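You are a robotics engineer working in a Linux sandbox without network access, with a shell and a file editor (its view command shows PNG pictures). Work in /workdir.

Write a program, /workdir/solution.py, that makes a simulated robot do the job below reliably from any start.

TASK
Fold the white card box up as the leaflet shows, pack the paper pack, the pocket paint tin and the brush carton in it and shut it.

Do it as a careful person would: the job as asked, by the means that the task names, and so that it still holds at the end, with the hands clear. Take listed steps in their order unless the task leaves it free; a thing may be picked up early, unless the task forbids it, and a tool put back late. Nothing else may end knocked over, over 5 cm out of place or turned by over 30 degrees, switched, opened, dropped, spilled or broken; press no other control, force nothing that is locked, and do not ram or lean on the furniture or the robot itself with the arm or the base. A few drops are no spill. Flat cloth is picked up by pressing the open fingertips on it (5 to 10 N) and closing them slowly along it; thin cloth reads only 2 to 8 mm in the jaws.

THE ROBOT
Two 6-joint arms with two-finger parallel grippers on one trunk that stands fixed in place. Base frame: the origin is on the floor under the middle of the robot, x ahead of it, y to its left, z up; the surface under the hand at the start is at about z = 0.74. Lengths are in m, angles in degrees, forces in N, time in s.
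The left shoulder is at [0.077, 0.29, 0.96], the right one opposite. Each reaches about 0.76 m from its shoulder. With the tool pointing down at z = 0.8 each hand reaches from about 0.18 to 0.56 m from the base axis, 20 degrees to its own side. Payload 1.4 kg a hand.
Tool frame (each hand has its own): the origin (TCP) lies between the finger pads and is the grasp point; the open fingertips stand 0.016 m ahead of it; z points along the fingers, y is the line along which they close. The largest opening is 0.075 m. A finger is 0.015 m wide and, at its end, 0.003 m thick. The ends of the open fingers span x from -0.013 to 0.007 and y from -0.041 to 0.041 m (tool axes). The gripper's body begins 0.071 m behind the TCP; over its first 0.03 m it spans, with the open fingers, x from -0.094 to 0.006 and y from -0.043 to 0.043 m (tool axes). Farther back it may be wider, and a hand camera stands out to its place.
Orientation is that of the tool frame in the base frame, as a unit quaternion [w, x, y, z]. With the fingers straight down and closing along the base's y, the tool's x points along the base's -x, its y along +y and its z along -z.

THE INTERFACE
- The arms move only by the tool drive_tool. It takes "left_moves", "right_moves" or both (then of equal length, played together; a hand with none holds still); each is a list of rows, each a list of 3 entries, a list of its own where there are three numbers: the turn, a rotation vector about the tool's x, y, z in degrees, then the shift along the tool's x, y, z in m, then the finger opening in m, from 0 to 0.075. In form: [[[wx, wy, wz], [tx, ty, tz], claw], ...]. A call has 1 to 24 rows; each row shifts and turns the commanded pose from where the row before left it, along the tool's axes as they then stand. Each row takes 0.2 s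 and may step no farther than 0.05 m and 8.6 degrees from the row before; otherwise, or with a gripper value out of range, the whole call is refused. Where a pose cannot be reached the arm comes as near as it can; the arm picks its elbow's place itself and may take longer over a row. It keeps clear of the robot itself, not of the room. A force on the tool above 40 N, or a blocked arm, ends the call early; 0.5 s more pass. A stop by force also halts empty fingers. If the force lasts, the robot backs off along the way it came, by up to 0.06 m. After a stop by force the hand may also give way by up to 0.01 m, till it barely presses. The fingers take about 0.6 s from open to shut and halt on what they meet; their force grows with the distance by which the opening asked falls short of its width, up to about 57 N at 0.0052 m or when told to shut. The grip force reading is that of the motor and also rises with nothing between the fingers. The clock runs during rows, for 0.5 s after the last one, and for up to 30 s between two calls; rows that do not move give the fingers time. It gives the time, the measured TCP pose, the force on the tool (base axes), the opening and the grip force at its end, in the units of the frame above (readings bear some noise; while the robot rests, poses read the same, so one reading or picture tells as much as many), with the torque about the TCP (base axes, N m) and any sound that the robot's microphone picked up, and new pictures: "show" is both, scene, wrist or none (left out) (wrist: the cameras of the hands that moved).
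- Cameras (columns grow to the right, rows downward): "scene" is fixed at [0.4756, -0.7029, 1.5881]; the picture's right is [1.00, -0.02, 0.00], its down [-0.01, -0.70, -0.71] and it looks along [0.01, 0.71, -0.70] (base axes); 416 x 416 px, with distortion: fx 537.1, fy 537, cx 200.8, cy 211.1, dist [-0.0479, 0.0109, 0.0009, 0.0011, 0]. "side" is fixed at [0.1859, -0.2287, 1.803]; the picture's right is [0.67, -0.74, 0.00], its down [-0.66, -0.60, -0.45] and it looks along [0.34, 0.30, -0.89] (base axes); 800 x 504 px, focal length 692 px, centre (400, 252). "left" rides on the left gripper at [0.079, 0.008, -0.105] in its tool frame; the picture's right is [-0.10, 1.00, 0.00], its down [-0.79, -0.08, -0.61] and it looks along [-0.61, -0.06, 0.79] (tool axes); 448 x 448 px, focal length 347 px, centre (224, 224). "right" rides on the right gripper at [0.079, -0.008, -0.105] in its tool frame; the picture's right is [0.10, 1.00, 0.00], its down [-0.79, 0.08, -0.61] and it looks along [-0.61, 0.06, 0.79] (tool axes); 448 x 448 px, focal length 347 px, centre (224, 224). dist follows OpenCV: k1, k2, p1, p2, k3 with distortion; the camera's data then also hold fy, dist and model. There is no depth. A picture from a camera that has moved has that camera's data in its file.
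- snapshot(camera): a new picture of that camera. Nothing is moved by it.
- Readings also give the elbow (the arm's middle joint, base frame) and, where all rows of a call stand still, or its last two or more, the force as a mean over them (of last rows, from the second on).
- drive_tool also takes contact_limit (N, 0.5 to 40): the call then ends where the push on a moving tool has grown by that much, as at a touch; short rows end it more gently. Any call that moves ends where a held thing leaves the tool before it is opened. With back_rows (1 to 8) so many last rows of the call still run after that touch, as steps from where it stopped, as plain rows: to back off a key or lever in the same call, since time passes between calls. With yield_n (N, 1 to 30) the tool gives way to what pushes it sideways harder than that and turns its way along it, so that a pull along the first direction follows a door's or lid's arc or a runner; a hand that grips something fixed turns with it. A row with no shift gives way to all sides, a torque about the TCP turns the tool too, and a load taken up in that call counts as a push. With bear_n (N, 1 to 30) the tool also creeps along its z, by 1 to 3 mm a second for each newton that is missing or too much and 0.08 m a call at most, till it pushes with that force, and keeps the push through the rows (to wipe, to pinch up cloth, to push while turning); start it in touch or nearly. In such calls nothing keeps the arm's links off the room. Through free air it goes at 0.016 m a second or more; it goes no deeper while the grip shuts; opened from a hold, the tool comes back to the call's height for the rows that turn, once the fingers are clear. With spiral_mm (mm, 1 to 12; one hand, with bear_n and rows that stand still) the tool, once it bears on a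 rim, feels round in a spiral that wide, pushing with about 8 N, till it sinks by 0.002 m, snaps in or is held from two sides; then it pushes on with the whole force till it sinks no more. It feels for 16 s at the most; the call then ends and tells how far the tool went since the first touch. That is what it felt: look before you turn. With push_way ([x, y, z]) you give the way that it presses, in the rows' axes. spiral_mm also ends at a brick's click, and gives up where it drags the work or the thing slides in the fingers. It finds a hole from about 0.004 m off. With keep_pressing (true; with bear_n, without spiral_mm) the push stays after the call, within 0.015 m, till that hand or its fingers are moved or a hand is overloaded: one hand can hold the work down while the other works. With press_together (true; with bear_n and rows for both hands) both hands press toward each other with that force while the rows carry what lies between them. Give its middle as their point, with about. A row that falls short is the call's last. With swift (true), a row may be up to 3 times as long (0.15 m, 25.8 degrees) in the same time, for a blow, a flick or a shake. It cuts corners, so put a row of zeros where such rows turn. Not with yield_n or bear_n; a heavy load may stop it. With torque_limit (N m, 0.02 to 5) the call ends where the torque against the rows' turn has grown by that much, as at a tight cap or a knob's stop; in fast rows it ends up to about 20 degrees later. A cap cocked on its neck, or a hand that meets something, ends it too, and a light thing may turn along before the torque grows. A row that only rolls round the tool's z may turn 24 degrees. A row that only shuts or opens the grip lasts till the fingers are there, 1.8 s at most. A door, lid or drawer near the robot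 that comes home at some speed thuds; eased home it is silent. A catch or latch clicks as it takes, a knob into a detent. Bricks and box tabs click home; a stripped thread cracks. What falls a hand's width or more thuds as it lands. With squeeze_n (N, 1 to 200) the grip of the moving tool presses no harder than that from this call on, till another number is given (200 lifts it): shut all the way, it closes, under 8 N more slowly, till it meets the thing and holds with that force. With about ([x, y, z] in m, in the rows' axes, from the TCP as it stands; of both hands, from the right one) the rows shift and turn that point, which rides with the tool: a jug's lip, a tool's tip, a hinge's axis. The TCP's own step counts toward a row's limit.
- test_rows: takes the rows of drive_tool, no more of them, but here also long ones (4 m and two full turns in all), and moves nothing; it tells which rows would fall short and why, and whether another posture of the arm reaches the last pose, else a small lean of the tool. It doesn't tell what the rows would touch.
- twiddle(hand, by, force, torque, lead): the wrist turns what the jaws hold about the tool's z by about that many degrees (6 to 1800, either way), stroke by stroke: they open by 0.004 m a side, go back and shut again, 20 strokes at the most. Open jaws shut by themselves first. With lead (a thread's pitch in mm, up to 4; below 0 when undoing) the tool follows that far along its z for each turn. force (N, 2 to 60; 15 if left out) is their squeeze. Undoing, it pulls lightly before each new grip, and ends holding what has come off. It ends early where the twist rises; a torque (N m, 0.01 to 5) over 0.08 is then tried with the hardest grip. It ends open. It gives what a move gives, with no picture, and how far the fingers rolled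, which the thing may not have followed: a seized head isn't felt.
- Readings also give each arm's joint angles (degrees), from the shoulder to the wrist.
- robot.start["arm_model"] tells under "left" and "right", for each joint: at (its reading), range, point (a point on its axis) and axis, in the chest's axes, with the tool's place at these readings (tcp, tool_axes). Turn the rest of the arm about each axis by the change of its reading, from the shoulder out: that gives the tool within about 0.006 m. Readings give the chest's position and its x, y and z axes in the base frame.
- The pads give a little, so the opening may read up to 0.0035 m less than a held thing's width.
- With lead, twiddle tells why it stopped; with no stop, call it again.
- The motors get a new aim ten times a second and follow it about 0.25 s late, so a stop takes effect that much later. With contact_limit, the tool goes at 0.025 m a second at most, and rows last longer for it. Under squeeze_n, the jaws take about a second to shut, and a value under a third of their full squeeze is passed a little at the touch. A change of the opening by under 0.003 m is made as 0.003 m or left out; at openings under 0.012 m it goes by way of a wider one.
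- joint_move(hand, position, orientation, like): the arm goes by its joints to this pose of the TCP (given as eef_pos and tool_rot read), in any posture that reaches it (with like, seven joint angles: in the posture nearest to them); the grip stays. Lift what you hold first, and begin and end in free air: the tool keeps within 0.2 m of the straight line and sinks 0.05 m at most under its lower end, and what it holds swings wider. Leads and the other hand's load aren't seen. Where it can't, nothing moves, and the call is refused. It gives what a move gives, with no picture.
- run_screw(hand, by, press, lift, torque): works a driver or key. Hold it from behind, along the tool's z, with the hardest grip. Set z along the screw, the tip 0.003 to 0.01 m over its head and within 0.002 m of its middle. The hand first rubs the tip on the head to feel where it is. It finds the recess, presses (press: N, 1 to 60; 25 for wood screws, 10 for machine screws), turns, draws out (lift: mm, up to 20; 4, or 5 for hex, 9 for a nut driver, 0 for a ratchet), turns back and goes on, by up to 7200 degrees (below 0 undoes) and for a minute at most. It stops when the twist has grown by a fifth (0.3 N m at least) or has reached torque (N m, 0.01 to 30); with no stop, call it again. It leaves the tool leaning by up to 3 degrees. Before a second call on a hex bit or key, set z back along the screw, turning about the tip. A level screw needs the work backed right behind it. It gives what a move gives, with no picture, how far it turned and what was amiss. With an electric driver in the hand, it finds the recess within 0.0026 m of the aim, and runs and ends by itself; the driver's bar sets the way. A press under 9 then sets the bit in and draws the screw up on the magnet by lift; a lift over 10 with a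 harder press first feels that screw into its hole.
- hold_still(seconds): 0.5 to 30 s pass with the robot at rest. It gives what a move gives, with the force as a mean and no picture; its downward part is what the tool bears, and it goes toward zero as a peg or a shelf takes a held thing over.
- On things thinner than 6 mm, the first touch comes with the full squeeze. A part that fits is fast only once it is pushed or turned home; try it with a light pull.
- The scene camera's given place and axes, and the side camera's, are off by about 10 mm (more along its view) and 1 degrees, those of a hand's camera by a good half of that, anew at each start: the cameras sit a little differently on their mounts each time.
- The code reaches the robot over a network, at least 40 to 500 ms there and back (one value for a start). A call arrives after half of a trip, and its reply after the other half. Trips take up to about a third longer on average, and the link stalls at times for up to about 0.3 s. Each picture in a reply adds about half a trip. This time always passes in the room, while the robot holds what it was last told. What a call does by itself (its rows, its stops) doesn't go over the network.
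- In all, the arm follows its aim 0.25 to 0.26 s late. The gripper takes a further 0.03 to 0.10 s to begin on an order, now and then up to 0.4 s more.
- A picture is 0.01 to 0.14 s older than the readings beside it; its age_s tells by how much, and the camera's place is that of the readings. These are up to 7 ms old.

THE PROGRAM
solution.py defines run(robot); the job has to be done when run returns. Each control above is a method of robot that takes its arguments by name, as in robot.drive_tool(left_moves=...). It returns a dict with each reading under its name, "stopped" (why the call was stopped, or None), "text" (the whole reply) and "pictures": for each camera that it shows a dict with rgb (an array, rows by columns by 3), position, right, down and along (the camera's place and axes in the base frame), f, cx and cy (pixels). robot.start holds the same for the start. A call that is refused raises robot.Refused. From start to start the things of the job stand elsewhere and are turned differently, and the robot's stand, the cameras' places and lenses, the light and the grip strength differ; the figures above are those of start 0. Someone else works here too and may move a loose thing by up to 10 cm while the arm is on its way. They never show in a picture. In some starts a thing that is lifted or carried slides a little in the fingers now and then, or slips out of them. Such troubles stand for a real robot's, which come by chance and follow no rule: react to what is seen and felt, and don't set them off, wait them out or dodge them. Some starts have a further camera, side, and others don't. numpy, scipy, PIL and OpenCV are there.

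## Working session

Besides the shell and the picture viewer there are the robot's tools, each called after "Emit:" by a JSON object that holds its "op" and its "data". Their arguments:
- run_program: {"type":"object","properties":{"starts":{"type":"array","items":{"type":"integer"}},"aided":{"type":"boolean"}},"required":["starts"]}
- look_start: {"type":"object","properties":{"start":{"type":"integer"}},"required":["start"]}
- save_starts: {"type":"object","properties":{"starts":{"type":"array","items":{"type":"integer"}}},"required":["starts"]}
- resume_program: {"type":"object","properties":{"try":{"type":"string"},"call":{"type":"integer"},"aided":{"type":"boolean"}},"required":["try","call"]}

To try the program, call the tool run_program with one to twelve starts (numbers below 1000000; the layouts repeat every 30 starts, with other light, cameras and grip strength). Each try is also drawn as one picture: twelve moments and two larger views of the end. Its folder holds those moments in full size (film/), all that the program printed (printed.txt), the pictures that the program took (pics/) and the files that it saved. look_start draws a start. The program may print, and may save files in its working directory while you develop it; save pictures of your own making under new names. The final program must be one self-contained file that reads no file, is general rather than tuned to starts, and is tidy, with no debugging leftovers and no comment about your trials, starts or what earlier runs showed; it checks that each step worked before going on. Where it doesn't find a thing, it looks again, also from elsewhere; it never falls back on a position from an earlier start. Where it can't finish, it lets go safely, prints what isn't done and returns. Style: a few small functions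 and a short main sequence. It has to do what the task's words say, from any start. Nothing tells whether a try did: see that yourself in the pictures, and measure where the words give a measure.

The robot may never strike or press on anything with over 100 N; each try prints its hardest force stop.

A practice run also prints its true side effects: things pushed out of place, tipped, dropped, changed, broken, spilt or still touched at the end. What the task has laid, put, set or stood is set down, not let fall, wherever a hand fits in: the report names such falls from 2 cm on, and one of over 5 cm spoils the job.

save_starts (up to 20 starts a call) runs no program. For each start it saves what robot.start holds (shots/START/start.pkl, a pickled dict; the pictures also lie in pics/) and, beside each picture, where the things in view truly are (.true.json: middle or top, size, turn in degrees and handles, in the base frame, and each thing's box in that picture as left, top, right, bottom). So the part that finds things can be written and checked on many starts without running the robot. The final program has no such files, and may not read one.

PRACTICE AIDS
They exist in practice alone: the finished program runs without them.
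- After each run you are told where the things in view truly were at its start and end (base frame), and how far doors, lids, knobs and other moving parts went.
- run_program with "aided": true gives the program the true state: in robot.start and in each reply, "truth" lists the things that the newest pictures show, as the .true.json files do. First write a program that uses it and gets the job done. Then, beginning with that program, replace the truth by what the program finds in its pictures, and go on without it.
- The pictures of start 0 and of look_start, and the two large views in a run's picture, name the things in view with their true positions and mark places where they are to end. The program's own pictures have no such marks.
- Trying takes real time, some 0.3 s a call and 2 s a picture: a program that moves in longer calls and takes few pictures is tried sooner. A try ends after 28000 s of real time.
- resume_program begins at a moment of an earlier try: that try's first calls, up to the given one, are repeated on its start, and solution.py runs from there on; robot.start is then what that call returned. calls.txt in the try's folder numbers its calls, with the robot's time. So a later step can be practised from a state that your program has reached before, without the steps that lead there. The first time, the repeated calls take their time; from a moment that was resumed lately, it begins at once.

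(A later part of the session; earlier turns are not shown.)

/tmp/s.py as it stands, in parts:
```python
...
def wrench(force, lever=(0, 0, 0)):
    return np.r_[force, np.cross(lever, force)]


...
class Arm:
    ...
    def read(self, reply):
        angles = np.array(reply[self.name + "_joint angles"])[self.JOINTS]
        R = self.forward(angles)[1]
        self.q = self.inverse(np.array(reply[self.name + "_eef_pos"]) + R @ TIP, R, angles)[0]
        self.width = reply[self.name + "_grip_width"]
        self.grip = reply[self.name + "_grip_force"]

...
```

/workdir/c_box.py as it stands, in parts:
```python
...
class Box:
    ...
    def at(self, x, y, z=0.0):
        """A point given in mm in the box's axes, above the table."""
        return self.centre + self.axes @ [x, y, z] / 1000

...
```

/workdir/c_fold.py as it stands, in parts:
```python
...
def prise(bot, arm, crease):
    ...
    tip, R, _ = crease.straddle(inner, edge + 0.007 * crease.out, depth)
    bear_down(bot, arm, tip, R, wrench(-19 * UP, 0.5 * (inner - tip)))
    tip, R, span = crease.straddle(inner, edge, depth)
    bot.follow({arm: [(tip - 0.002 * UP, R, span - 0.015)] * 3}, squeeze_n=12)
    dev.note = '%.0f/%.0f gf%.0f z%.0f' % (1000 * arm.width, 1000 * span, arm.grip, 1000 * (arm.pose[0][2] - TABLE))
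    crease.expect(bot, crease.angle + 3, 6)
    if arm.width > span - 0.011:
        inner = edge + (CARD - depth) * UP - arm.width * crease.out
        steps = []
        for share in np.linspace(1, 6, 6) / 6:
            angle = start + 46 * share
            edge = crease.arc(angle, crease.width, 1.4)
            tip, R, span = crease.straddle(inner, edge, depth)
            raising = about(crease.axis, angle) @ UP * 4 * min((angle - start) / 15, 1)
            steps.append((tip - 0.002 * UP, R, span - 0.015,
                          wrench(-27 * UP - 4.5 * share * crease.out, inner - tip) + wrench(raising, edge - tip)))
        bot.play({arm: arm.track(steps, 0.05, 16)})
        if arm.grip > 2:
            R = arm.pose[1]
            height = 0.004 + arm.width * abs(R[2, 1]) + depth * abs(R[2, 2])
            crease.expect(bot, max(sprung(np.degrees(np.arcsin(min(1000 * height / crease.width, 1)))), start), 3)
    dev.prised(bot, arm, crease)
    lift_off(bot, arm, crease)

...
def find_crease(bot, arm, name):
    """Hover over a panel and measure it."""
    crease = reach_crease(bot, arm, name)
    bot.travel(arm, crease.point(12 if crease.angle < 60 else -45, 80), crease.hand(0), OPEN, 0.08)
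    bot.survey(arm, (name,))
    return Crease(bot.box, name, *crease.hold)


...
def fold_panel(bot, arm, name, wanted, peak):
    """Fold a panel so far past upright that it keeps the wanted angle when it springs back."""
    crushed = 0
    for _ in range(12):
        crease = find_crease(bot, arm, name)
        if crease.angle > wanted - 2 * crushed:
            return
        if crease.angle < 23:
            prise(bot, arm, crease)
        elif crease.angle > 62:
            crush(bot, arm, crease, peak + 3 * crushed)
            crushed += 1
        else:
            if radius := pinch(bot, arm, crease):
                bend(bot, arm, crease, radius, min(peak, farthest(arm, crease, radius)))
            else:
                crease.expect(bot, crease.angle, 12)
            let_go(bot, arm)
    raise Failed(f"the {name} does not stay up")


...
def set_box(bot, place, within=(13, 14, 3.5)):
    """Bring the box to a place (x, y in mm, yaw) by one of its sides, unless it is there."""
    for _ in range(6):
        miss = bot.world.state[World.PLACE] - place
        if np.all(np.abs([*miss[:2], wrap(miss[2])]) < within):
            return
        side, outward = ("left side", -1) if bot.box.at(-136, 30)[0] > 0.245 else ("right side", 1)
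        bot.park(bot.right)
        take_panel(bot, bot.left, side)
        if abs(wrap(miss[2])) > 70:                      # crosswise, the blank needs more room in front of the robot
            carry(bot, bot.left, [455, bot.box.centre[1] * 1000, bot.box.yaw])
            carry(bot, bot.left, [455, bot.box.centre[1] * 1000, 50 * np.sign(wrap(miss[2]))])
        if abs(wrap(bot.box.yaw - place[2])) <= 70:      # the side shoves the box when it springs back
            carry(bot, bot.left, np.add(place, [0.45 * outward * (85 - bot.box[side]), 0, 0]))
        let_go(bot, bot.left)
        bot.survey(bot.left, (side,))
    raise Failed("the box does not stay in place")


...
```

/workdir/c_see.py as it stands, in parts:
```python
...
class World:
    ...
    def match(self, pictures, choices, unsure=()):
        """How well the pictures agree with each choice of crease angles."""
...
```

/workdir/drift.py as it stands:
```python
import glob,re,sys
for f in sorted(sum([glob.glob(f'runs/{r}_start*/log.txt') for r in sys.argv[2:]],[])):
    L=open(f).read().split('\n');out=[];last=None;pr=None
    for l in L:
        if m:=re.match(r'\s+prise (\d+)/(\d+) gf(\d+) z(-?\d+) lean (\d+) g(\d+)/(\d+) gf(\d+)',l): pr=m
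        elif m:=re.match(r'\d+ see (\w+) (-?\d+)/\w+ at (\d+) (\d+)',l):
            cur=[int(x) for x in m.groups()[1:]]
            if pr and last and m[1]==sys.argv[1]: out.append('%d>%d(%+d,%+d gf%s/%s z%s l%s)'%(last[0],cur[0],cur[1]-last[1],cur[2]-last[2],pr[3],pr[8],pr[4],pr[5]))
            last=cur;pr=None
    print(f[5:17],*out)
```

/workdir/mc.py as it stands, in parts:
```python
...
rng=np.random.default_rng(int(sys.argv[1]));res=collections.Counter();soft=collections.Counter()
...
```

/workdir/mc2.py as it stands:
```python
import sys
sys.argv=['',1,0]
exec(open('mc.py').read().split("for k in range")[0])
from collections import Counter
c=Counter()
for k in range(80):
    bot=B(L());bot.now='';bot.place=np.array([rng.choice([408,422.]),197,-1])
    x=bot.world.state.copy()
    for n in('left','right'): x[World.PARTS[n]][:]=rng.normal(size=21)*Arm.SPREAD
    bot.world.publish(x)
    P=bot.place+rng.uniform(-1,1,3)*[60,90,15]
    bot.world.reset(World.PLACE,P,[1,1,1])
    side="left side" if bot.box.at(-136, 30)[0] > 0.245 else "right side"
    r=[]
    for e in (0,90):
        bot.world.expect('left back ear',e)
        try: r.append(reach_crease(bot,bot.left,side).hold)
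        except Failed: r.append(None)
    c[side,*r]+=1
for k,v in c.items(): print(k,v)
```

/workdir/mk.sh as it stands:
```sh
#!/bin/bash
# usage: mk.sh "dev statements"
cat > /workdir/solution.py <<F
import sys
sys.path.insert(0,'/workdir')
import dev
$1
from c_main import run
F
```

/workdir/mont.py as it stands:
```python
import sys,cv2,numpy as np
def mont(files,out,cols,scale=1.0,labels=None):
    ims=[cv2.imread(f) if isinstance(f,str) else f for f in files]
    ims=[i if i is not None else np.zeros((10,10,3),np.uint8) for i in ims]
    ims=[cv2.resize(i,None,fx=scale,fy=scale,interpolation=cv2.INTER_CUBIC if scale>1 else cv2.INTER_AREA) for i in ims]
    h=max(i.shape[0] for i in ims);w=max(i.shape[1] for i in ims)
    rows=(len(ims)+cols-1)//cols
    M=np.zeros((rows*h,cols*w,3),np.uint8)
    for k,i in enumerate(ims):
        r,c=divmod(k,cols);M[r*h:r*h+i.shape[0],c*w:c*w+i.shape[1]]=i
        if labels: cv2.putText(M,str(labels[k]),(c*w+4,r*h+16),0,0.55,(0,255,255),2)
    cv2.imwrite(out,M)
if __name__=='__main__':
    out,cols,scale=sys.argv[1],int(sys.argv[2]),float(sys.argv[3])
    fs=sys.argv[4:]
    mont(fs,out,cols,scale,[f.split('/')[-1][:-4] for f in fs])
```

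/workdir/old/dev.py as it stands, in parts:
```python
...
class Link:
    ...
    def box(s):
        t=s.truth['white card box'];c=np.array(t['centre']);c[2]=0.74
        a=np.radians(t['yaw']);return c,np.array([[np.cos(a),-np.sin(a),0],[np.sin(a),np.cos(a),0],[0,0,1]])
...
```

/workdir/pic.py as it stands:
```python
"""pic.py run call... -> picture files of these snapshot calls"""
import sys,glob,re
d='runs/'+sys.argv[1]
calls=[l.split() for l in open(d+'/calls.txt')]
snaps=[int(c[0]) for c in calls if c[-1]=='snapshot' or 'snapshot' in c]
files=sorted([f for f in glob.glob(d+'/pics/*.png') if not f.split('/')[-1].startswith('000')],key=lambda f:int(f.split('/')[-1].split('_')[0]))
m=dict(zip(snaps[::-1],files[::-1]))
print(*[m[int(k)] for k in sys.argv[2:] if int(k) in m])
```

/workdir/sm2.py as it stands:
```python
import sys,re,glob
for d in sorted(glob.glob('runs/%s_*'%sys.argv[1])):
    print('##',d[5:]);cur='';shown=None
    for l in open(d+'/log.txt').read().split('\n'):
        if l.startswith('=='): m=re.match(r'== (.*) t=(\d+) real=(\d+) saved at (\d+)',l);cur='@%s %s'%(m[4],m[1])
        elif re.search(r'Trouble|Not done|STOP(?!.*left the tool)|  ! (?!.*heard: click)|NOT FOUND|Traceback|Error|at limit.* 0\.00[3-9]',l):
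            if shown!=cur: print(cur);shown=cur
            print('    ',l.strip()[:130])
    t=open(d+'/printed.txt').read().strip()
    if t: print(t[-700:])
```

```bash
cd /workdir && for n in L inner flap; do echo $n; python3 drift.py $n 136 138 | sed 's/ gf[0-9]*\//g/g; s/ l[0-9]*//g' | cut -c5-; done; sed -n '/def follow/,/^    def travel/p' c_arm.py c_job.py | head -70; sed -n '/def calibrate/,/^    def /p' c_job.py
```

```text
L
start274 0>19(+0,-1g9 z-1) 19>29(+0,+0g10 z-2)
start281 0>1(+0,-1g0 z-0) 1>19(+0,+0g8 z0) 19>30(+0,+0g10 z-0)
start282 1>20(-1,-1g8 z0) 20>30(+0,+0g9 z0)
start283 0>12(+1,+0g0 z-1) 12>27(+0,+0g6 z-0)
start284 0>18(-1,+0g9 z-1) 18>30(-2,-1g9 z-1)
start285 0>19(+0,+0g10 z-3) 19>31(+0,-1g8 z-1)
start286 1>2(-1,+0g0 z-1) 2>20(-1,+1g8 z-1) 20>29(+0,+0g9 z-1)
start287 0>19(+0,+0g8 z-2) 19>30(-1,+0g9 z-0)
start288 1>18(-1,-1g9 z0) 18>29(+0,-1g6 z0)
start289 1>21(+0,+0g9 z-1) 21>30(+0,-1g8 z-1)
start290 0>18(-2,-1g9 z-1) 18>28(-2,-1g3 z-2)
start291 0>18(+0,+0g9 z2) 18>28(-1,-1g7 z2)
start288 1>19(+0,-1g9 z1) 19>30(-1,-1g9 z1)
start292 0>10(-1,+0g0 z-1) 10>26(-2,-1g10 z-2)
start293 1>19(+1,-2g12 z2) 19>29(-1,+0g12 z1)
start294 0>19(-1,-1g9 z-3) 19>29(-1,+0g8 z-3)
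start295 0>21(-2,-1g7 z-0) 21>29(-1,-2g8 z-1)
start296 0>20(+1,-1g7 z-1) 20>30(+0,-1g7 z-1)
start297 0>17(+0,-1g9 z0) 17>30(+0,+1g5 z1)
start298 0>18(+0,+0g10 z1) 18>29(+1,-1g8 z1)
start299 0>18(-2,+0g7 z1) 18>30(-1,-1g9 z1)
start300 0>19(-1,+0g8 z-0) 19>30(-2,-1g10 z-0)
start301 0>17(+0,-1g9 z-1) 17>29(+0,-1g9 z-1)
start302 0>21(-1,-2g8 z-1) 21>29(-1,+0g8 z-2)
inner
start274 0>13(+0,-1g9 z2) 13>23(-1,+0g8 z1)
start281 0>13(-1,+0g8 z2) 13>23(+0,+0g8 z2) 23>38(+0,+2g0 z2)
start282 0>10(-1,+4g7 z2) 10>17(-1,+5g9 z2) 17>24(+0,+2g8 z2)
start283 0>1(-5,+3g0 z3) 1>3(-8,+5g0 z3) 3>13(+0,-2g8 z3) 13>19(+1,-1g8 z3) 19>25(+0,-2g8 z3)
start284 0>13(-1,+0g8 z2) 13>19(-2,+6g8 z2) 19>29(+0,-1g8 z1)
start285 -1>13(+0,-1g8 z2) 13>23(+0,-2g8 z1) 23>33(+0,-1g8 z2)
start286 1>11(-3,+7g8 z2) 11>18(-1,+4g8 z1) 18>23(-2,+9g8 z1)
start287 0>11(+0,-1g8 z2) 11>19(-1,+0g6 z2) 19>27(+0,+1g7 z2)
start288 0>14(+0,-1g9 z2) 14>18(+0,+0g6 z2) 18>23(-1,+0g8 z1)
start289 0>11(-1,+2g10 z1) 11>20(-1,+2g9 z0) 20>30(-1,+3g8 z0)
start290 0>11(+0,-2g9 z2) 11>20(+0,-2g8 z2) 20>29(+0,+0g9 z2)
start291 0>11(+0,-1g9 z2) 11>18(+0,-1g8 z2) 18>28(+0,+0g9 z2)
start288 0>14(+0,+0g9 z2) 14>21(+1,+0g6 z1) 21>31(+0,-1g8 z1)
start292 -1>13(-1,+1g8 z2) 13>17(+0,+6g9 z2) 17>23(-1,+6g9 z2) 23>31(+0,+7g8 z2)
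start293 0>13(+1,+0g8 z4) 13>24(+0,-1g8 z4)
start294
start295 0>13(+0,-2g8 z2) 13>22(+0,-1g8 z1) 22>41(+0,-1g0 z1)
start296 0>14(-1,+0g8 z2) 14>21(+0,+0g6 z2) 21>31(+0,+1g8 z2)
start297 0>14(+0,-2g8 z1) 14>22(+0,-1g9 z1) 22>40(+0,-1g0 z1)
start298 0>12(+0,-1g4 z3) 12>20(+0,-2g9 z3) 20>30(+0,+0g5 z2)
start299 0>13(+0,-1g7 z3) 13>21(+1,-2g7 z2) 21>29(+0,-1g7 z2)
start300 0>13(+0,-1g6 z2) 13>20(+0,+0g4 z2) 20>30(+0,+1g7 z2)
start301 0>13(+0,-3g8 z4) 13>20(+0,-1g7 z3) 20>29(-4,+5g8 z3)
start302 0>11(-1,+1g8 z1) 11>18(+0,+2g7 z1) 18>25(-2,+4g6 z1)
flap
start274 1>18(+0,+1g10 z1) 18>27(+0,+1g8 z0)
start281 3>19(+0,+0g9 z1) 19>40(+0,+0g0 z0)
start282 0>18(-1,+1g8 z2) 18>28(+0,+0g8 z1)
start283 -1>16(+0,+1g8 z1) 16>27(+0,+0g3 z1)
start284 -1>16(+0,+1g9 z-1) 16>27(+0,+0g8 z-1)
start285 1>21(+0,+0g9 z2) 21>30(+0,+1g8 z1)
start286 -1>16(+0,+1g8 z1) 16>27(+0,+1g8 z-0)
start287 1>15(+0,+0g7 z2) 15>35(+0,+1g5 z1)
start288 3>18(+0,+0g10 z1) 18>26(+0,+1g8 z0)
start289 0>16(+0,+0g11 z0) 16>28(+0,+0g9 z-0)
start290 4>20(+0,+0g9 z2) 20>28(+0,+0g8 z2)
start291 3>21(+0,+1g8 z1) 21>29(+0,+0g8 z1)
start288 3>12(+0,+1g10 z1) 12>25(+0,+1g6 z1)
start292 1>19(+0,+0g9 z2) 19>27(+0,+0g6 z2)
start293 2>19(+0,+1g7 z2) 19>29(+0,+2g9 z2)
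start294
start295 1>18(+0,+0g5 z-0) 18>26(+0,+0g8 z-0)
start296 1>15(+0,+1g7 z2) 15>27(+0,+1g6 z2)
start297 0>16(+0,+1g9 z1) 16>29(+0,+0g7 z1)
start298 0>19(+0,+1g10 z2) 19>27(+0,+1g9 z2)
start299 0>19(+0,+1g8 z2) 19>37(+0,+1g1 z2)
start300 4>20(+0,+1g10 z2) 20>29(+0,+0g2 z2)
start301 0>20(+0,+0g8 z3) 20>30(+0,+1g4 z3)
start302 4>18(+0,+0g9 z0) 18>29(+0,+1g8 z1)
    def follow(self, paths, step=0.03, swing=6.0, **options):
        return self.play({arm: eased(arm.aim, arm.track(path, step, swing)) for arm, path in paths.items()}, **options)

    def move(self, arm, tip=None, R=None, opening=None, push=None, **options):
        return self.follow({arm: [(tip, R, opening, push)]}, **options)

    def guide(self, arm, path, spare=(3, 8), near=0.003, tries=3):
        """Follow a path, adding some force (across, upright) while the fingertips lag; gives their last miss."""
        extra, limit = np.zeros(3), np.array(spare)[[0, 0, 1]]
        for tip, R, opening, push in path:
            for _ in range(tries):
                if not self.move(arm, tip, R, opening, push + wrench(extra), step=0.008, swing=4):
                    return np.inf
                miss = tip - arm.pose[0]
                extra = np.clip(extra + 0.6 * np.linalg.solve(arm.compliance(), miss), -limit, limit)
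                if np.linalg.norm(miss) < near:
                    break
            dev.status(self, 'miss %.0f %.0f' % (1000 * miss[1], 1000 * miss[2]), [arm])
        return np.linalg.norm(miss)

    def retreat(self, arm, path):
        """Follow a path out of contact, going on with its last pose if the robot stops."""
        for _ in range(4):
            if self.follow({arm: path}, squeeze_n=200):
                return
            path = [(arm.goal[0] + 0.015 * UP, None, path[0][2]), path[-1]]
        raise Failed(f"the {arm.name} hand does not come free")

    def anchor(self, arm):
        """Give the arm an absolute aim again if a stop has left its command uncertain."""
        if not arm.adrift:
            return
        tip, R = arm.forward(arm.aim)[:2]
        with contextlib.suppress(self.link.Refused):
            self.take(self.link.joint_move(hand=arm.name, position=(tip - R @ TIP).tolist(),
                                           orientation=np.roll(Rotation.from_matrix(R).as_quat(), 1).tolist(),
                                           like=np.insert(arm.aim, 2, 0).tolist()))
            arm.command, arm.adrift = (tip, R), bool(self.reply["stopped"])

    def swing(self, arm, q, opening=None):
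        """Go straight through the joint angles, in free air."""
        self.anchor(arm)
        path = np.linspace(arm.aim, q, 12)
        poses = [arm.forward(step)[:2] for step in path]
        count = 1 + int(11 * max(max(np.linalg.norm(b[0] - a[0]) / 0.04, np.linalg.norm(rotvec(a[1].T @ b[1])) / 0.125)
                                 for a, b in zip(poses, poses[1:])))
        opening = arm.opening if opening is None else opening
        steps = np.linspace(arm.aim, q, count + 1)[1:]
        return self.play({arm: eased(arm.aim, [(step, opening, FREE) for step in steps])})
from c_see import *

# ---------------------------------------------------------------- moving about and looking

PARK = {"left": (0.20, 0.47, 0.97), "right": (0.20, -0.47, 0.97)}
LOOKOUTS = {"left": [((0.42, 0.17), 10), ((0.46, 0.06), 20)],
            "right": [((0.42, -0.14), 15), ((0.31, -0.2), 0), ((0.58, -0.14), 35), ((0.48, -0.32), 20)]}


def azimuth(vector):
    return np.degrees(np.arctan2(vector[1], vector[0]))


class Job(Robot):
    """The robot together with what it knows of the box and the things to pack."""

    def __init__(self, link):
        super().__init__(link)
        self.world = World(self)
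        self.fixed = ["side", "scene"] if "side" in link.start["pictures"] else ["scene"]
        self.place, self.gap, self.calibrated = None, None, []
    def calibrate(self, arm, target):
        """Learn the arm's errors from several views of the blank."""
        if arm.name in self.calibrated:
            return
        ahead, reach = azimuth(target - arm.points[0]), np.clip(np.linalg.norm((target - arm.points[0])[:2]), 0.36, 0.54)
        pictures = []
        for farther, height, roll, lean, aside in ((-0.06, 0.17, 0, 5, 0), (0.0, 0.13, 70, 15, 30),
                                                   (0.02, 0.1, -70, 15, -30), (-0.1, 0.1, 0, 20, 0)):
            tip = arm.points[0] * [1, 1, 0] + yaw(ahead) @ [reach + farther, 0, TABLE + height]
            self.travel(arm, tip, tool(ahead + roll, max(lean, 220 * (reach + farther - 0.41)), ahead + aside), OPEN)
            pictures.append(self.picture(arm.name))
            if not self.world.observe(pictures[-1]):
                self.world.relocate([self.picture(name) for name in self.fixed], ())
                self.world.observe(pictures[-1])
            dev.check(self, pictures[-1:], (), [1])
        self.world.observe_fingertips(pictures)
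        self.calibrated.append(arm.name)

    def survey(self, arm, names=()):
```

```bash
cd /workdir && python3 - <<'E'
s=open('c_fold.py').read()
s=s.replace('''wrench(-27 * UP - 4.5 * share * crease.out, inner - tip)''','''wrench(-dev.P(crease, 0, 27) * UP - dev.P(crease, 1, 4.5) * share * crease.out, inner - tip)''')
open('c_fold.py','w').write(s)
E
cat >> dev.py <<'E'
PAR={}
def P(crease,k,default): return PAR[crease.name][k] if crease.name in PAR else default
E
./mk.sh "dev.UNTIL='right side';dev.PAR={'right side':(29,0)}"
```

```text
(no output)
```

Emit:
{"op": "run_program", "data": {"starts": [294,286,301,282]}}

```text
start 294: the program ran to its end; ended at 242 s after 113 calls; force stops 0; side effects: none; picture: runs/139_start294/film.png
truly, at the start (base frame, m): white card box middle [0.546, 0.135, 0.741], turned 18.0 degrees; paper pack middle [0.466, -0.123, 0.748], turned 62.0 degrees; white card box inside top [0.545, 0.137, 0.743], turned 18.0 degrees; pocket paint tin middle [0.41, -0.243, 0.749], turned 6.0 degrees; brush carton middle [0.727, -0.155, 0.748], turned -144.0 degrees; white card box left back ear middle [0.408, 0.197, 0.741], turned to 0.0 degrees (shut 90.0, open 0.0); white card box left side middle [0.439, 0.101, 0.741], turned to 0.0 degrees (shut 90.0, open 0.0); white card box left lid wing middle [0.388, 0.296, 0.741], turned to 0.0 degrees (shut 90.0, open 0.0); white card box back wall middle [0.514, 0.232, 0.741], turned to -0.0 degrees (shut 90.0, open 0.0); white card box lid middle [0.485, 0.324, 0.741], turned to 0.0 degrees (shut 90.0, open 0.0); white card box left front ear middle [0.471, 0.004, 0.741], turned to -0.0 degrees (shut 90.0, open 0.0); white card box lid flap middle [0.456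, 0.412, 0.741], turned to 0.0 degrees (shut 90.0, open 0.0); white card box front wall middle [0.577, 0.039, 0.741], turned to -0.0 degrees (shut 90.0, open 0.0); white card box right back ear middle [0.621, 0.266, 0.741], turned to 0.0 degrees (shut 90.0, open 0.0); white card box wall top middle [0.586, 0.012, 0.741], turned to -0.0 degrees (shut 90.0, open 0.0); white card box right lid wing middle [0.58, 0.358, 0.741], turned to 0.0 degrees (shut 90.0, open 0.0)
truly, at the end (base frame, m): white card box middle [0.408, 0.186, 0.742], turned 0.0 degrees; paper pack middle [0.466, -0.123, 0.748], turned 62.0 degrees; white card box inside top [0.408, 0.188, 0.743], turned 0.0 degrees; pocket paint tin middle [0.41, -0.243, 0.749], turned 6.0 degrees; brush carton middle [0.727, -0.155, 0.748], turned -144.0 degrees; white card box right side middle [0.498, 0.186, 0.766], turned to 81.5 degrees (shut 90.0, open 0.0); white card box right back ear middle [0.499, 0.288, 0.766], turned to 0.1 degrees (shut 90.0, open 0.0); white card box back wall middle [0.408, 0.288, 0.742], turned to 0.0 degrees (shut 90.0, open 0.0); white card box right front ear middle [0.498, 0.084, 0.766], turned to 0.1 degrees (shut 90.0, open 0.0); white card box front wall middle [0.408, 0.085, 0.742], turned to 0.0 degrees (shut 90.0, open 0.0); white card box left side middle [0.305, 0.187, 0.76], turned to 48.9 degrees (shut 90.0, open 0.0); white card box left back ear middle [0.306, 0.288, 0.76], turned to 0.0 degrees (shut 90.0, open 0.0); white card box wall top middle [0.408, 0.056, 0.742], turned to -0.0 degrees (shut 90.0, open 0.0); white card box lid middle [0.409, 0.385, 0.742], turned to -0.0 degrees (shut 90.0, open 0.0); white card box right lid wing middle [0.51, 0.388,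 0.742], turned to 0.2 degrees (shut 90.0, open 0.0); white card box left front ear middle [0.305, 0.084, 0.76], turned to -0.0 degrees (shut 90.0, open 0.0)
truly, parts that move: white card box left back ear turns from 90 (shut) to 0 (open) degrees: 0 at the start, 0 to 0 on the way, 0 at the end; white card box left side turns from 90 (shut) to 0 (open) degrees: 0 at the start, 0 to 87.2 on the way, 48.9 at the end; white card box left lid wing turns from 90 (shut) to 0 (open) degrees: 0 at the start, 0 to 0 on the way, 0 at the end; white card box back wall turns from 90 (shut) to 0 (open) degrees: -0 at the start, -0.3 to 0.5 on the way, 0 at the end; white card box lid turns from 90 (shut) to 0 (open) degrees: 0 at the start, -0.1 to 0.2 on the way, -0 at the end; white card box left front ear turns from 90 (shut) to 0 (open) degrees: -0 at the start, -0 to -0 on the way, -0 at the end; white card box lid flap turns from 90 (shut) to 0 (open) degrees: 0 at the start, 0 to 0 on the way, 0 at the end; white card box front wall turns from 90 (shut) to 0 (open) degrees: -0 at the start, -0 to 0.3 on the way, 0 at the end

start 286: the program ran to its end; ended at 299 s after 166 calls; force stops 0; side effects: none; picture: runs/139_start286/film.png
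truly, at the start (base frame, m): white card box middle [0.461, 0.295, 0.741], turned -6.0 degrees; paper pack middle [0.568, 0.052, 0.748], turned 112.0 degrees; white card box inside top [0.461, 0.296, 0.743], turned -6.0 degrees; pocket paint tin middle [0.41, -0.063, 0.749], turned 175.0 degrees; brush carton middle [0.525, -0.169, 0.748], turned -87.0 degrees; white card box left front ear middle [0.34, 0.204, 0.741], turned to -0.0 degrees (shut 90.0, open 0.0); white card box left side middle [0.35, 0.306, 0.741], turned to 0.0 degrees (shut 90.0, open 0.0); white card box front wall middle [0.451, 0.193, 0.741], turned to -0.0 degrees (shut 90.0, open 0.0); white card box wall top middle [0.448, 0.165, 0.741], turned to -0.0 degrees (shut 90.0, open 0.0); white card box inner wall middle [0.445, 0.137, 0.741], turned to 0.0 degrees (shut 90.0, open 0.0); white card box left back ear middle [0.36, 0.407, 0.741], turned to 0.0 degrees (shut 90.0, open 0.0); white card box back wall middle [0.471, 0.396, 0.741], turned to -0.0 degrees (shut 90.0, open 0.0); white card box right front ear middle [0.562, 0.182, 0.741], turned to -0.0 degrees (shut 90.0, open 0.0); white card box right side middle [0.572, 0.284, 0.741], turned to 0.0 degrees (shut 90.0, open 0.0); white card box right back ear middle [0.582, 0.384, 0.741], turned to 0.0 degrees (shut 90.0, open 0.0); white card box left lid wing middle [0.38, 0.505, 0.741], turned to 0.0 degrees (shut 90.0, open 0.0)
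truly, at the end (base frame, m): white card box middle [0.425, 0.194, 0.742], turned -2.0 degrees; paper pack middle [0.512, -0.31, 0.748], turned -1.0 degrees; white card box inside top [0.425, 0.195, 0.743], turned -2.0 degrees; pocket paint tin middle [0.411, -0.064, 0.749], turned 173.0 degrees; brush carton middle [0.526, -0.171, 0.748], turned -86.0 degrees; white card box left side middle [0.322, 0.198, 0.761], turned to 49.9 degrees (shut 90.0, open 0.0); white card box left back ear middle [0.326, 0.299, 0.761], turned to -0.0 degrees (shut 90.0, open 0.0); white card box left front ear middle [0.318, 0.095, 0.761], turned to -0.1 degrees (shut 90.0, open 0.0); white card box back wall middle [0.428, 0.295, 0.742], turned to 0.0 degrees (shut 90.0, open 0.0); white card box front wall middle [0.421, 0.092, 0.742], turned to -0.0 degrees (shut 90.0, open 0.0); white card box left lid wing middle [0.331, 0.399, 0.742], turned to 0.7 degrees (shut 90.0, open 0.0); white card box right side middle [0.515, 0.19, 0.766], turned to 79.8 degrees (shut 90.0, open 0.0); white card box wall top middle [0.42, 0.064, 0.741], turned to 0.0 degrees (shut 90.0, open 0.0); white card box right back ear middle [0.519, 0.292, 0.766], turned to 0.3 degrees (shut 90.0, open 0.0); white card box lid middle [0.432, 0.392, 0.742], turned to -0.0 degrees (shut 90.0, open 0.0); white card box inner wall middle [0.419, 0.036, 0.742], turned to 0.0 degrees (shut 90.0, open 0.0)
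truly, parts that move: white card box left front ear turns from 90 (shut) to 0 (open) degrees: -0 at the start, -0.1 to -0 on the way, -0.1 at the end; white card box left side turns from 90 (shut) to 0 (open) degrees: 0 at the start, 0 to 88.3 on the way, 49.9 at the end; white card box front wall turns from 90 (shut) to 0 (open) degrees: -0 at the start, -0 to 0.1 on the way, -0 at the end; white card box wall top turns from 90 (shut) to 0 (open) degrees: -0 at the start, -0 to -0 on the way, 0 at the end; white card box inner wall turns from 90 (shut) to 0 (open) degrees: 0 at the start, 0 to 0 on the way, 0 at the end; white card box left back ear turns from 90 (shut) to 0 (open) degrees: 0 at the start, 0 to 0 on the way, -0 at the end; white card box back wall turns from 90 (shut) to 0 (open) degrees: -0 at the start, -0.2 to 1 on the way, 0 at the end; white card box right front ear turns from 90 (shut) to 0 (open) degrees: -0 at the start, -12.7 to 0.3 on the way, 0.3 at the end

start 301: the program ran to its end; ended at 220 s after 113 calls; force stops 0; side effects: none; picture: runs/139_start301/film.png
truly, at the start (base frame, m): white card box middle [0.436, 0.172, 0.741], turned 2.0 degrees; paper pack middle [0.46, -0.147, 0.748], turned -83.0 degrees; white card box inside top [0.436, 0.174, 0.743], turned 2.0 degrees; pocket paint tin middle [0.348, -0.155, 0.749], turned -93.0 degrees; brush carton middle [0.58, -0.144, 0.748], turned 17.0 degrees; white card box left side middle [0.325, 0.169, 0.741], turned to 0.0 degrees (shut 90.0, open 0.0); white card box left front ear middle [0.328, 0.066, 0.741], turned to -0.0 degrees (shut 90.0, open 0.0); white card box left back ear middle [0.322, 0.27, 0.741], turned to 0.0 degrees (shut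 90.0, open 0.0); white card box front wall middle [0.439, 0.07, 0.741], turned to -0.0 degrees (shut 90.0, open 0.0); white card box back wall middle [0.433, 0.274, 0.741], turned to -0.0 degrees (shut 90.0, open 0.0); white card box wall top middle [0.44, 0.042, 0.741], turned to -0.0 degrees (shut 90.0, open 0.0); white card box inner wall middle [0.441, 0.014, 0.741], turned to -0.0 degrees (shut 90.0, open 0.0); white card box right side middle [0.548, 0.176, 0.741], turned to 0.0 degrees (shut 90.0, open 0.0); white card box left lid wing middle [0.329, 0.37, 0.741], turned to 0.0 degrees (shut 90.0, open 0.0); white card box right front ear middle [0.551, 0.073, 0.741], turned to -0.0 degrees (shut 90.0, open 0.0); white card box right back ear middle [0.544, 0.277, 0.741], turned to 0.0 degrees (shut 90.0, open 0.0)
truly, at the end (base frame, m): white card box middle [0.402, 0.204, 0.742], turned 0.0 degrees; paper pack middle [0.46, -0.147, 0.748], turned -83.0 degrees; white card box inside top [0.402, 0.206, 0.743], turned 0.0 degrees; pocket paint tin middle [0.348, -0.155, 0.749], turned -93.0 degrees; brush carton middle [0.58, -0.144, 0.748], turned 17.0 degrees; white card box right side middle [0.493, 0.205, 0.766], turned to 80.3 degrees (shut 90.0, open 0.0); white card box right back ear middle [0.492, 0.306, 0.766], turned to 0.4 degrees (shut 90.0, open 0.0); white card box back wall middle [0.402, 0.306, 0.741], turned to -0.0 degrees (shut 90.0, open 0.0); white card box right front ear middle [0.493, 0.102, 0.766], turned to 0.3 degrees (shut 90.0, open 0.0); white card box left side middle [0.298, 0.204, 0.76], turned to 46.6 degrees (shut 90.0, open 0.0); white card box front wall middle [0.402, 0.103, 0.742], turned to 0.0 degrees (shut 90.0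, open 0.0); white card box left back ear middle [0.298, 0.305, 0.76], turned to -0.0 degrees (shut 90.0, open 0.0); white card box wall top middle [0.402, 0.074, 0.742], turned to -0.0 degrees (shut 90.0, open 0.0); white card box lid middle [0.401, 0.403, 0.741], turned to 0.0 degrees (shut 90.0, open 0.0); white card box right lid wing middle [0.502, 0.406, 0.742], turned to 0.2 degrees (shut 90.0, open 0.0); white card box left front ear middle [0.298, 0.102, 0.76], turned to -0.0 degrees (shut 90.0, open 0.0)
truly, parts that move: white card box left side turns from 90 (shut) to 0 (open) degrees: 0 at the start, 0 to 84.6 on the way, 46.6 at the end; white card box left front ear turns from 90 (shut) to 0 (open) degrees: -0 at the start, -0 to -0 on the way, -0 at the end; white card box left back ear turns from 90 (shut) to 0 (open) degrees: 0 at the start, 0 to 0 on the way, -0 at the end; white card box front wall turns from 90 (shut) to 0 (open) degrees: -0 at the start, -0 to 0.3 on the way, 0 at the end; white card box back wall turns from 90 (shut) to 0 (open) degrees: -0 at the start, -0.4 to 1 on the way, -0 at the end; white card box wall top turns from 90 (shut) to 0 (open) degrees: -0 at the start, -0 to -0 on the way, -0 at the end; white card box inner wall turns from 90 (shut) to 0 (open) degrees: -0 at the start, -0 to -0 on the way, -0 at the end; white card box right side turns from 90 (shut) to 0 (open) degrees: 0 at the start, 0 to 139.9 on the way, 80.3 at the end

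start 282: the program ran to its end; ended at 269 s after 136 calls; force stops 0; side effects: none; picture: runs/139_start282/film.png
truly, at the start (base frame, m): white card box middle [0.342, 0.115, 0.741], turned -3.0 degrees; paper pack middle [0.318, -0.156, 0.748], turned 8.0 degrees; white card box inside top [0.342, 0.117, 0.743], turned -3.0 degrees; pocket paint tin middle [0.545, -0.07, 0.749], turned -37.0 degrees; brush carton middle [0.427, -0.21, 0.748], turned 120.0 degrees; white card box back wall middle [0.347, 0.217, 0.741], turned to -0.0 degrees (shut 90.0, open 0.0); white card box right side middle [0.454, 0.109, 0.741], turned to 0.0 degrees (shut 90.0, open 0.0); white card box right back ear middle [0.458, 0.211, 0.741], turned to 0.0 degrees (shut 90.0, open 0.0); white card box inner wall middle [0.334, -0.043, 0.741], turned to -0.0 degrees (shut 90.0, open 0.0); white card box left side middle [0.231, 0.121, 0.741], turned to 0.0 degrees (shut 90.0, open 0.0); white card box left back ear middle [0.236, 0.222, 0.741], turned to 0.0 degrees (shut 90.0, open 0.0); white card box lid middle [0.352, 0.313, 0.741], turned to 0.0 degrees (shut 90.0, open 0.0); white card box wall top middle [0.336, -0.015, 0.741], turned to -0.0 degrees (shut 90.0, open 0.0); white card box front wall middle [0.337, 0.013, 0.741], turned to -0.0 degrees (shut 90.0, open 0.0); white card box right lid wing middle [0.453, 0.311, 0.741], turned to 0.0 degrees (shut 90.0, open 0.0); white card box right front ear middle [0.448, 0.007, 0.741], turned to -0.0 degrees (shut 90.0, open 0.0)
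truly, at the end (base frame, m): white card box middle [0.419, 0.195, 0.742], turned -1.0 degrees; paper pack middle [0.318, -0.156, 0.748], turned 8.0 degrees; white card box inside top [0.42, 0.197, 0.743], turned -1.0 degrees; pocket paint tin middle [0.52, -0.097, 0.749], turned 0.0 degrees; brush carton middle [0.427, -0.21, 0.748], turned 120.0 degrees; white card box left side middle [0.316, 0.198, 0.76], turned to 48.1 degrees (shut 90.0, open 0.0); white card box left back ear middle [0.319, 0.299, 0.76], turned to 0.9 degrees (shut 90.0, open 0.0); white card box left front ear middle [0.314, 0.095, 0.76], turned to 0.1 degrees (shut 90.0, open 0.0); white card box back wall middle [0.422, 0.297, 0.742], turned to -0.0 degrees (shut 90.0, open 0.0); white card box left lid wing middle [0.323, 0.399, 0.742], turned to 0.4 degrees (shut 90.0, open 0.0); white card box front wall middle [0.417, 0.093, 0.742], turned to 0.0 degrees (shut 90.0, open 0.0); white card box right side middle [0.511, 0.193, 0.766], turned to 79.3 degrees (shut 90.0, open 0.0); white card box wall top middle [0.416, 0.065, 0.742], turned to 0.0 degrees (shut 90.0, open 0.0); white card box lid middle [0.424, 0.393, 0.741], turned to 0.0 degrees (shut 90.0, open 0.0); white card box right back ear middle [0.513, 0.294, 0.766], turned to 0.4 degrees (shut 90.0, open 0.0); white card box inner wall middle [0.416, 0.037, 0.742], turned to 0.0 degrees (shut 90.0, open 0.0)
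truly, parts that move: white card box back wall turns from 90 (shut) to 0 (open) degrees: -0 at the start, -0 to 1 on the way, -0 at the end; white card box right side turns from 90 (shut) to 0 (open) degrees: 0 at the start, 0 to 139.9 on the way, 79.3 at the end; white card box right back ear turns from 90 (shut) to 0 (open) degrees: 0 at the start, -11 to 0.4 on the way, 0.4 at the end; white card box inner wall turns from 90 (shut) to 0 (open) degrees: -0 at the start, -0 to -0 on the way, 0 at the end; white card box left side turns from 90 (shut) to 0 (open) degrees: 0 at the start, 0 to 88 on the way, 48.1 at the end; white card box left back ear turns from 90 (shut) to 0 (open) degrees: 0 at the start, 0 to 0.9 on the way, 0.9 at the end; white card box lid turns from 90 (shut) to 0 (open) degrees: 0 at the start, -0.1 to 0.2 on the way, 0 at the end; white card box wall top turns from 90 (shut) to 0 (open) degrees: -0 at the start, -0 to -0 on the way, 0 at the end
```

```bash
cd /workdir && python3 drift.py R 139; python3 sm2.py 139
```

```text
139_start282 0>15(-1,-1 gf15/0 z1 l30) 15>28(+0,+0 gf7/7 z1 l29)
139_start286 1>17(-11,+0 gf15/3 z-2 l28) 17>28(-8,+0 gf11/8 z-3 l28)
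139_start294 1>18(-6,+0 gf11/8 z-2 l29) 18>28(-7,+0 gf10/8 z-2 l26)
139_start301 1>12(+1,-1 gf14/0 z1 l28) 12>26(+0,+0 gf13/7 z1 l27)
## 139_start282
## 139_start286
## 139_start294
## 139_start301
```

```bash
cd /workdir && python3 - <<'E'
s=open('c_fold.py').read()
s=s.replace('''wrench(-dev.P(crease, 0, 27) * UP - dev.P(crease, 1, 4.5) * share * crease.out, inner - tip)''','''wrench(-down * UP - pull * share * crease.out, inner - tip)''')
s=s.replace('''        steps = []
        for share in np.linspace(1, 6, 6) / 6:''','''        down, pull = (29, 0) if crease.name == "right side" else (27, 4.5)       # the loose blank slides easily that way
        steps = []
        for share in np.linspace(1, 6, 6) / 6:''')
s=s.replace('''    for _ in range(12):
        crease = find_crease(bot, arm, name)
''','''    for _ in range(12):
        if "side" in name:
            set_box(bot, bot.place, (28, 40, 12))
        crease = find_crease(bot, arm, name)
''')
s=s.replace('''        side, outward = ("left side", -1) if bot.box.at(-136, 30)[0] > 0.245 else ("right side", 1)
''','''        nearest = 0.215 if bot.box["left side"] > 23 else 0.245
        side, outward = ("left side", -1) if bot.box.at(-136, 30)[0] > nearest else ("right side", 1)
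''')
open('c_fold.py','w').write(s)
s=open('dev.py').read();s=s[:s.index('PAR={}')];open('dev.py','w').write(s)
s=open('mc2.py').read()
s=s.replace('P=bot.place+rng.uniform(-1,1,3)*[60,90,15]','P=np.array([355,197,0])+rng.uniform(-1,1,3)*[5,30,8]').replace('> 0.245','> 0.2')
open('mc3.py','w').write(s)
E
python3 mc3.py; python3 pic.py 138_start293 580 612 661; python3 mont.py /tmp/a.png 3 1.1 runs/138_start293/see_{373_left,558_right,564_left}.jpg $(python3 pic.py 138_start293 580 612 661)
```

```text
('left side', (30, 1, 0), (14, 1, 0)) 74
('left side', (30, 1, 0), (14, -1, 0)) 6
runs/138_start293/pics/637_right.png runs/138_start293/pics/669_right.png runs/138_start293/pics/719_right.png
```

View /tmp/a.png

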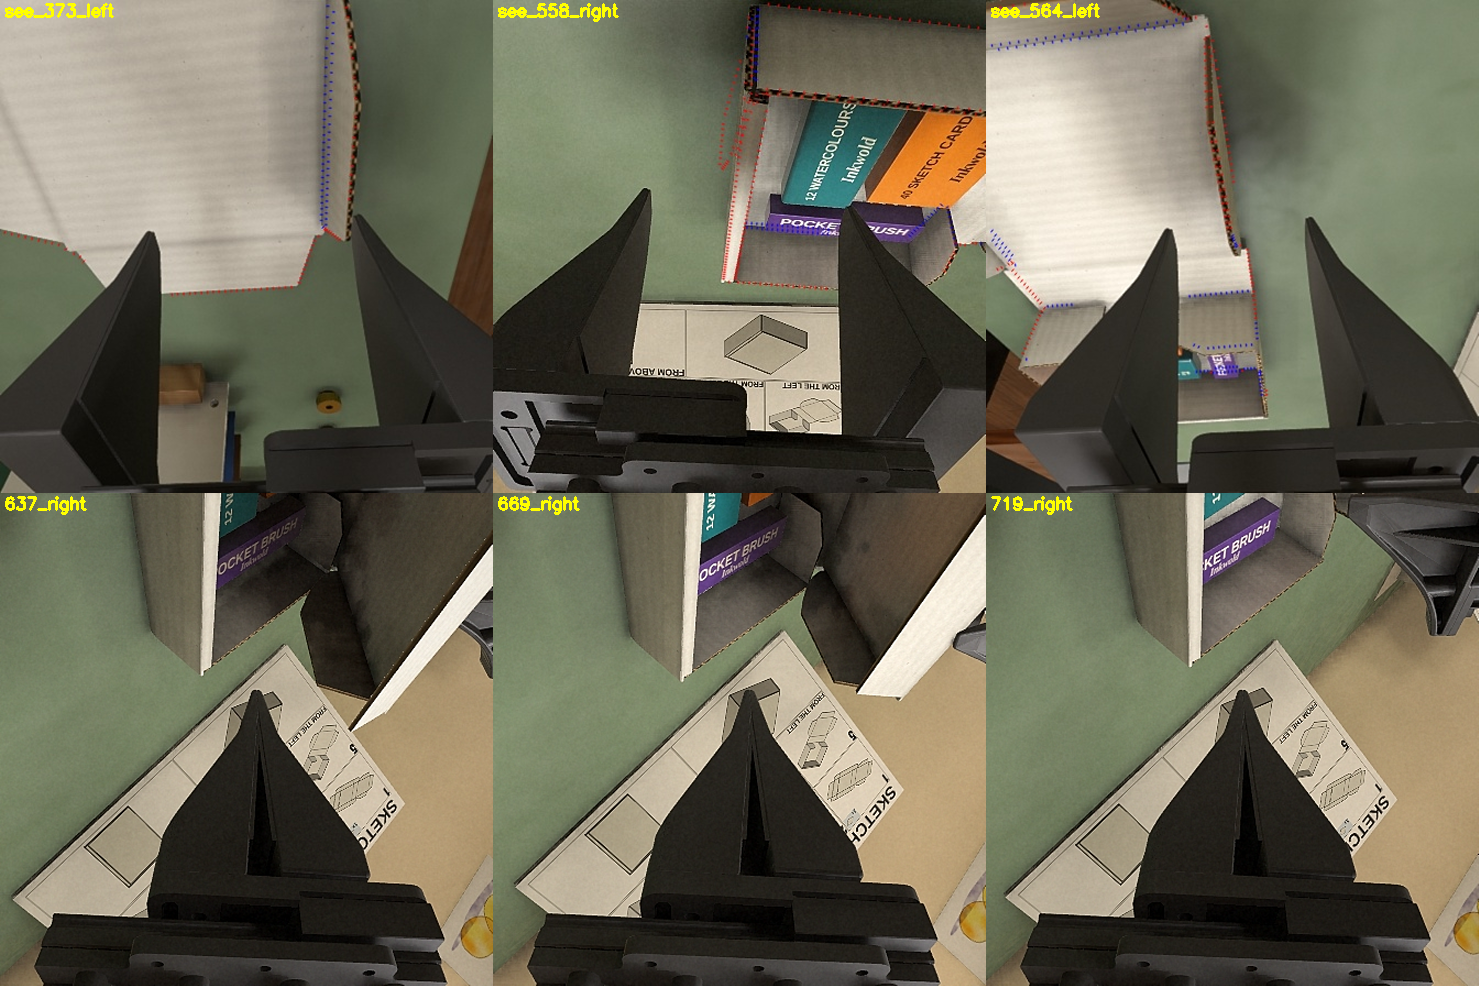

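```bash
cd /workdir && cat > crushes.py <<'E'
import glob,re,sys
for name in sys.argv[1].split(','):
  res=[]
  for f in sorted(sum([glob.glob(f'runs/{r}_start*/log.txt') for r in sys.argv[2:]],[])):
    L=open(f).read().split('\n');out=[];pr=None
    for l in L:
        if m:=re.match(r'\d+ crushed (\d+) gf\d+ l\((-?\d+),(-?\d+),(-?\d+)\).*g(\d+)',l): pr=m
        elif m:=re.match(r'\d+ see (\w+) (-?\d+)/\w+ at (\d+) (\d+)',l):
            if pr and m[1]==name: out.append('%s(l%s x%s z%s)'%(m[2],pr[1],pr[2],pr[4]))
            pr=None
    res.append(f[14:17]+':'+'>'.join(out))
  print(name,*res)
E
python3 crushes.py LW,RW 130 131 136 138; python3 crushes.py L,R 136 138 | sed 's/([^)]*)//g'
```

```text
LW 255:82(l26 x-52 z8)>86(l24 x-53 z7) 264:82(l25 x-54 z6)>88(l24 x-53 z5) 265:86(l25 x-49 z7) 266:84(l25 x-52 z7)>88(l23 x-52 z7) 267: 268:86(l25 x-50 z9) 269:84(l25 x-52 z8)>87(l24 x-52 z9) 267:83(l26 x-52 z8)>90(l23 x-51 z7) 270:82(l26 x-52 z8)>90(l23 x-51 z7) 271:87(l25 x-51 z9) 272:84(l25 x-52 z8)>88(l23 x-51 z8) 273:83(l25 x-51 z7)>90(l23 x-52 z6) 274:83(l25 x-53 z7)>91(l23 x-52 z6) 275:87(l25 x-52 z9) 276:84(l25 x-52 z5)>89(l23 x-53 z4) 277:85(l25 x-51 z9) 278:83(l25 x-52 z5)>92(l23 x-52 z4) 279:84(l25 x-52 z7)>90(l23 x-50 z7) 280:89(l25 x-49 z8) 274:81(l25 x-54 z7)>89(l23 x-53 z6) 281:87(l25 x-51 z7) 282:85(l25 x-55 z7)>89(l24 x-54 z7) 283:84(l25 x-51 z7)>91(l23 x-50 z6) 284:82(l25 x-53 z5)>91(l22 x-50 z4) 285:83(l26 x-54 z9)>84(l24 x-55 z9) 286:84(l25 x-52 z5)>90(l23 x-50 z5) 287:84(l26 x-54 z8)>91(l23 x-51 z7) 288:87(l24 x-50 z7) 289:83(l26 x-52 z7)>89(l23 x-52 z7) 290:87(l25 x-49 z9) 291:82(l26 x-53 z7)>85(l24 x-54 z7) 288:85(l25 x-51 z7) 292:85(l25 x-53 z9)>91(l23 x-52 z8) 293:81(l25 x-54 z9)>83(l23 x-55 z9) 294: 295:88(l24 x-49 z6) 296:83(l25 x-51 z8)>90(l23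 x-51 z7) 297:84(l26 x-53 z7)>92(l23 x-49 z6) 298:85(l25 x-50 z8)>91(l23 x-51 z8) 299:83(l26 x-53 z9)>90(l23 x-51 z8) 300:84(l25 x-51 z9)>87(l24 x-52 z8) 301:84(l26 x-51 z10)>90(l23 x-52 z9) 302:82(l26 x-52 z7)>90(l23 x-51 z6)
RW 255:87(l22 x36 z-2) 264:90(l21 x33 z-4) 265:88(l21 x36 z-2) 266:87(l22 x36 z-1) 267: 268:87(l22 x37 z-1) 269:89(l22 x36 z-1) 267:86(l22 x37 z-3) 270:90(l21 x35 z-2) 271:88(l22 x35 z0) 272:88(l21 x35 z-2) 273:86(l22 x38 z-3) 274:88(l22 x36 z-2) 275:89(l22 x38 z-1) 276:87(l22 x37 z-4) 277:88(l24 x42 z2) 278:90(l22 x35 z-4) 279:89(l22 x40 z-2) 280:87(l23 x40 z0) 274:87(l22 x37 z-3) 281:88(l23 x39 z-2) 282:86(l23 x40 z-2) 283:86(l22 x39 z-3) 284:91(l22 x38 z-4) 285:92(l22 x36 z0) 286:89(l21 x37 z-5) 287:87(l22 x36 z-2) 288:86(l22 x39 z-2) 289:90(l22 x34 z-4) 290:89(l21 x38 z-1) 291:87(l22 x37 z-1) 288:87(l23 x39 z-2) 292:90(l21 x36 z-2) 293:91(l22 x36 z-0) 294: 295:87(l22 x35 z-3) 296:89(l22 x34 z-2) 297:87(l22 x37 z-3) 298:86(l23 x39 z-1) 299:91(l21 x34 z-1) 300:89(l21 x34 z-2) 301:90(l22 x35 z1) 302:87(l22 x36 z-2)
L 274:77 281:80 282:79 283:78 284:71>78 285:79 286:77 287:79 288:78 289:77 290:79 291:79 288:78 292:78 293:78 294: 295:76>79 296:78 297:77 298:78 299:79 300:79 301:79 302:77
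R 274:80 281:81 282:80 283:78 284:80 285:81 286:80 287:80 288:79 289:81 290:80 291:79 288:80 292:80 293:80 294:99 295:78 296:80 297:81 298:79 299:81 300:79 301:79 302:80
```

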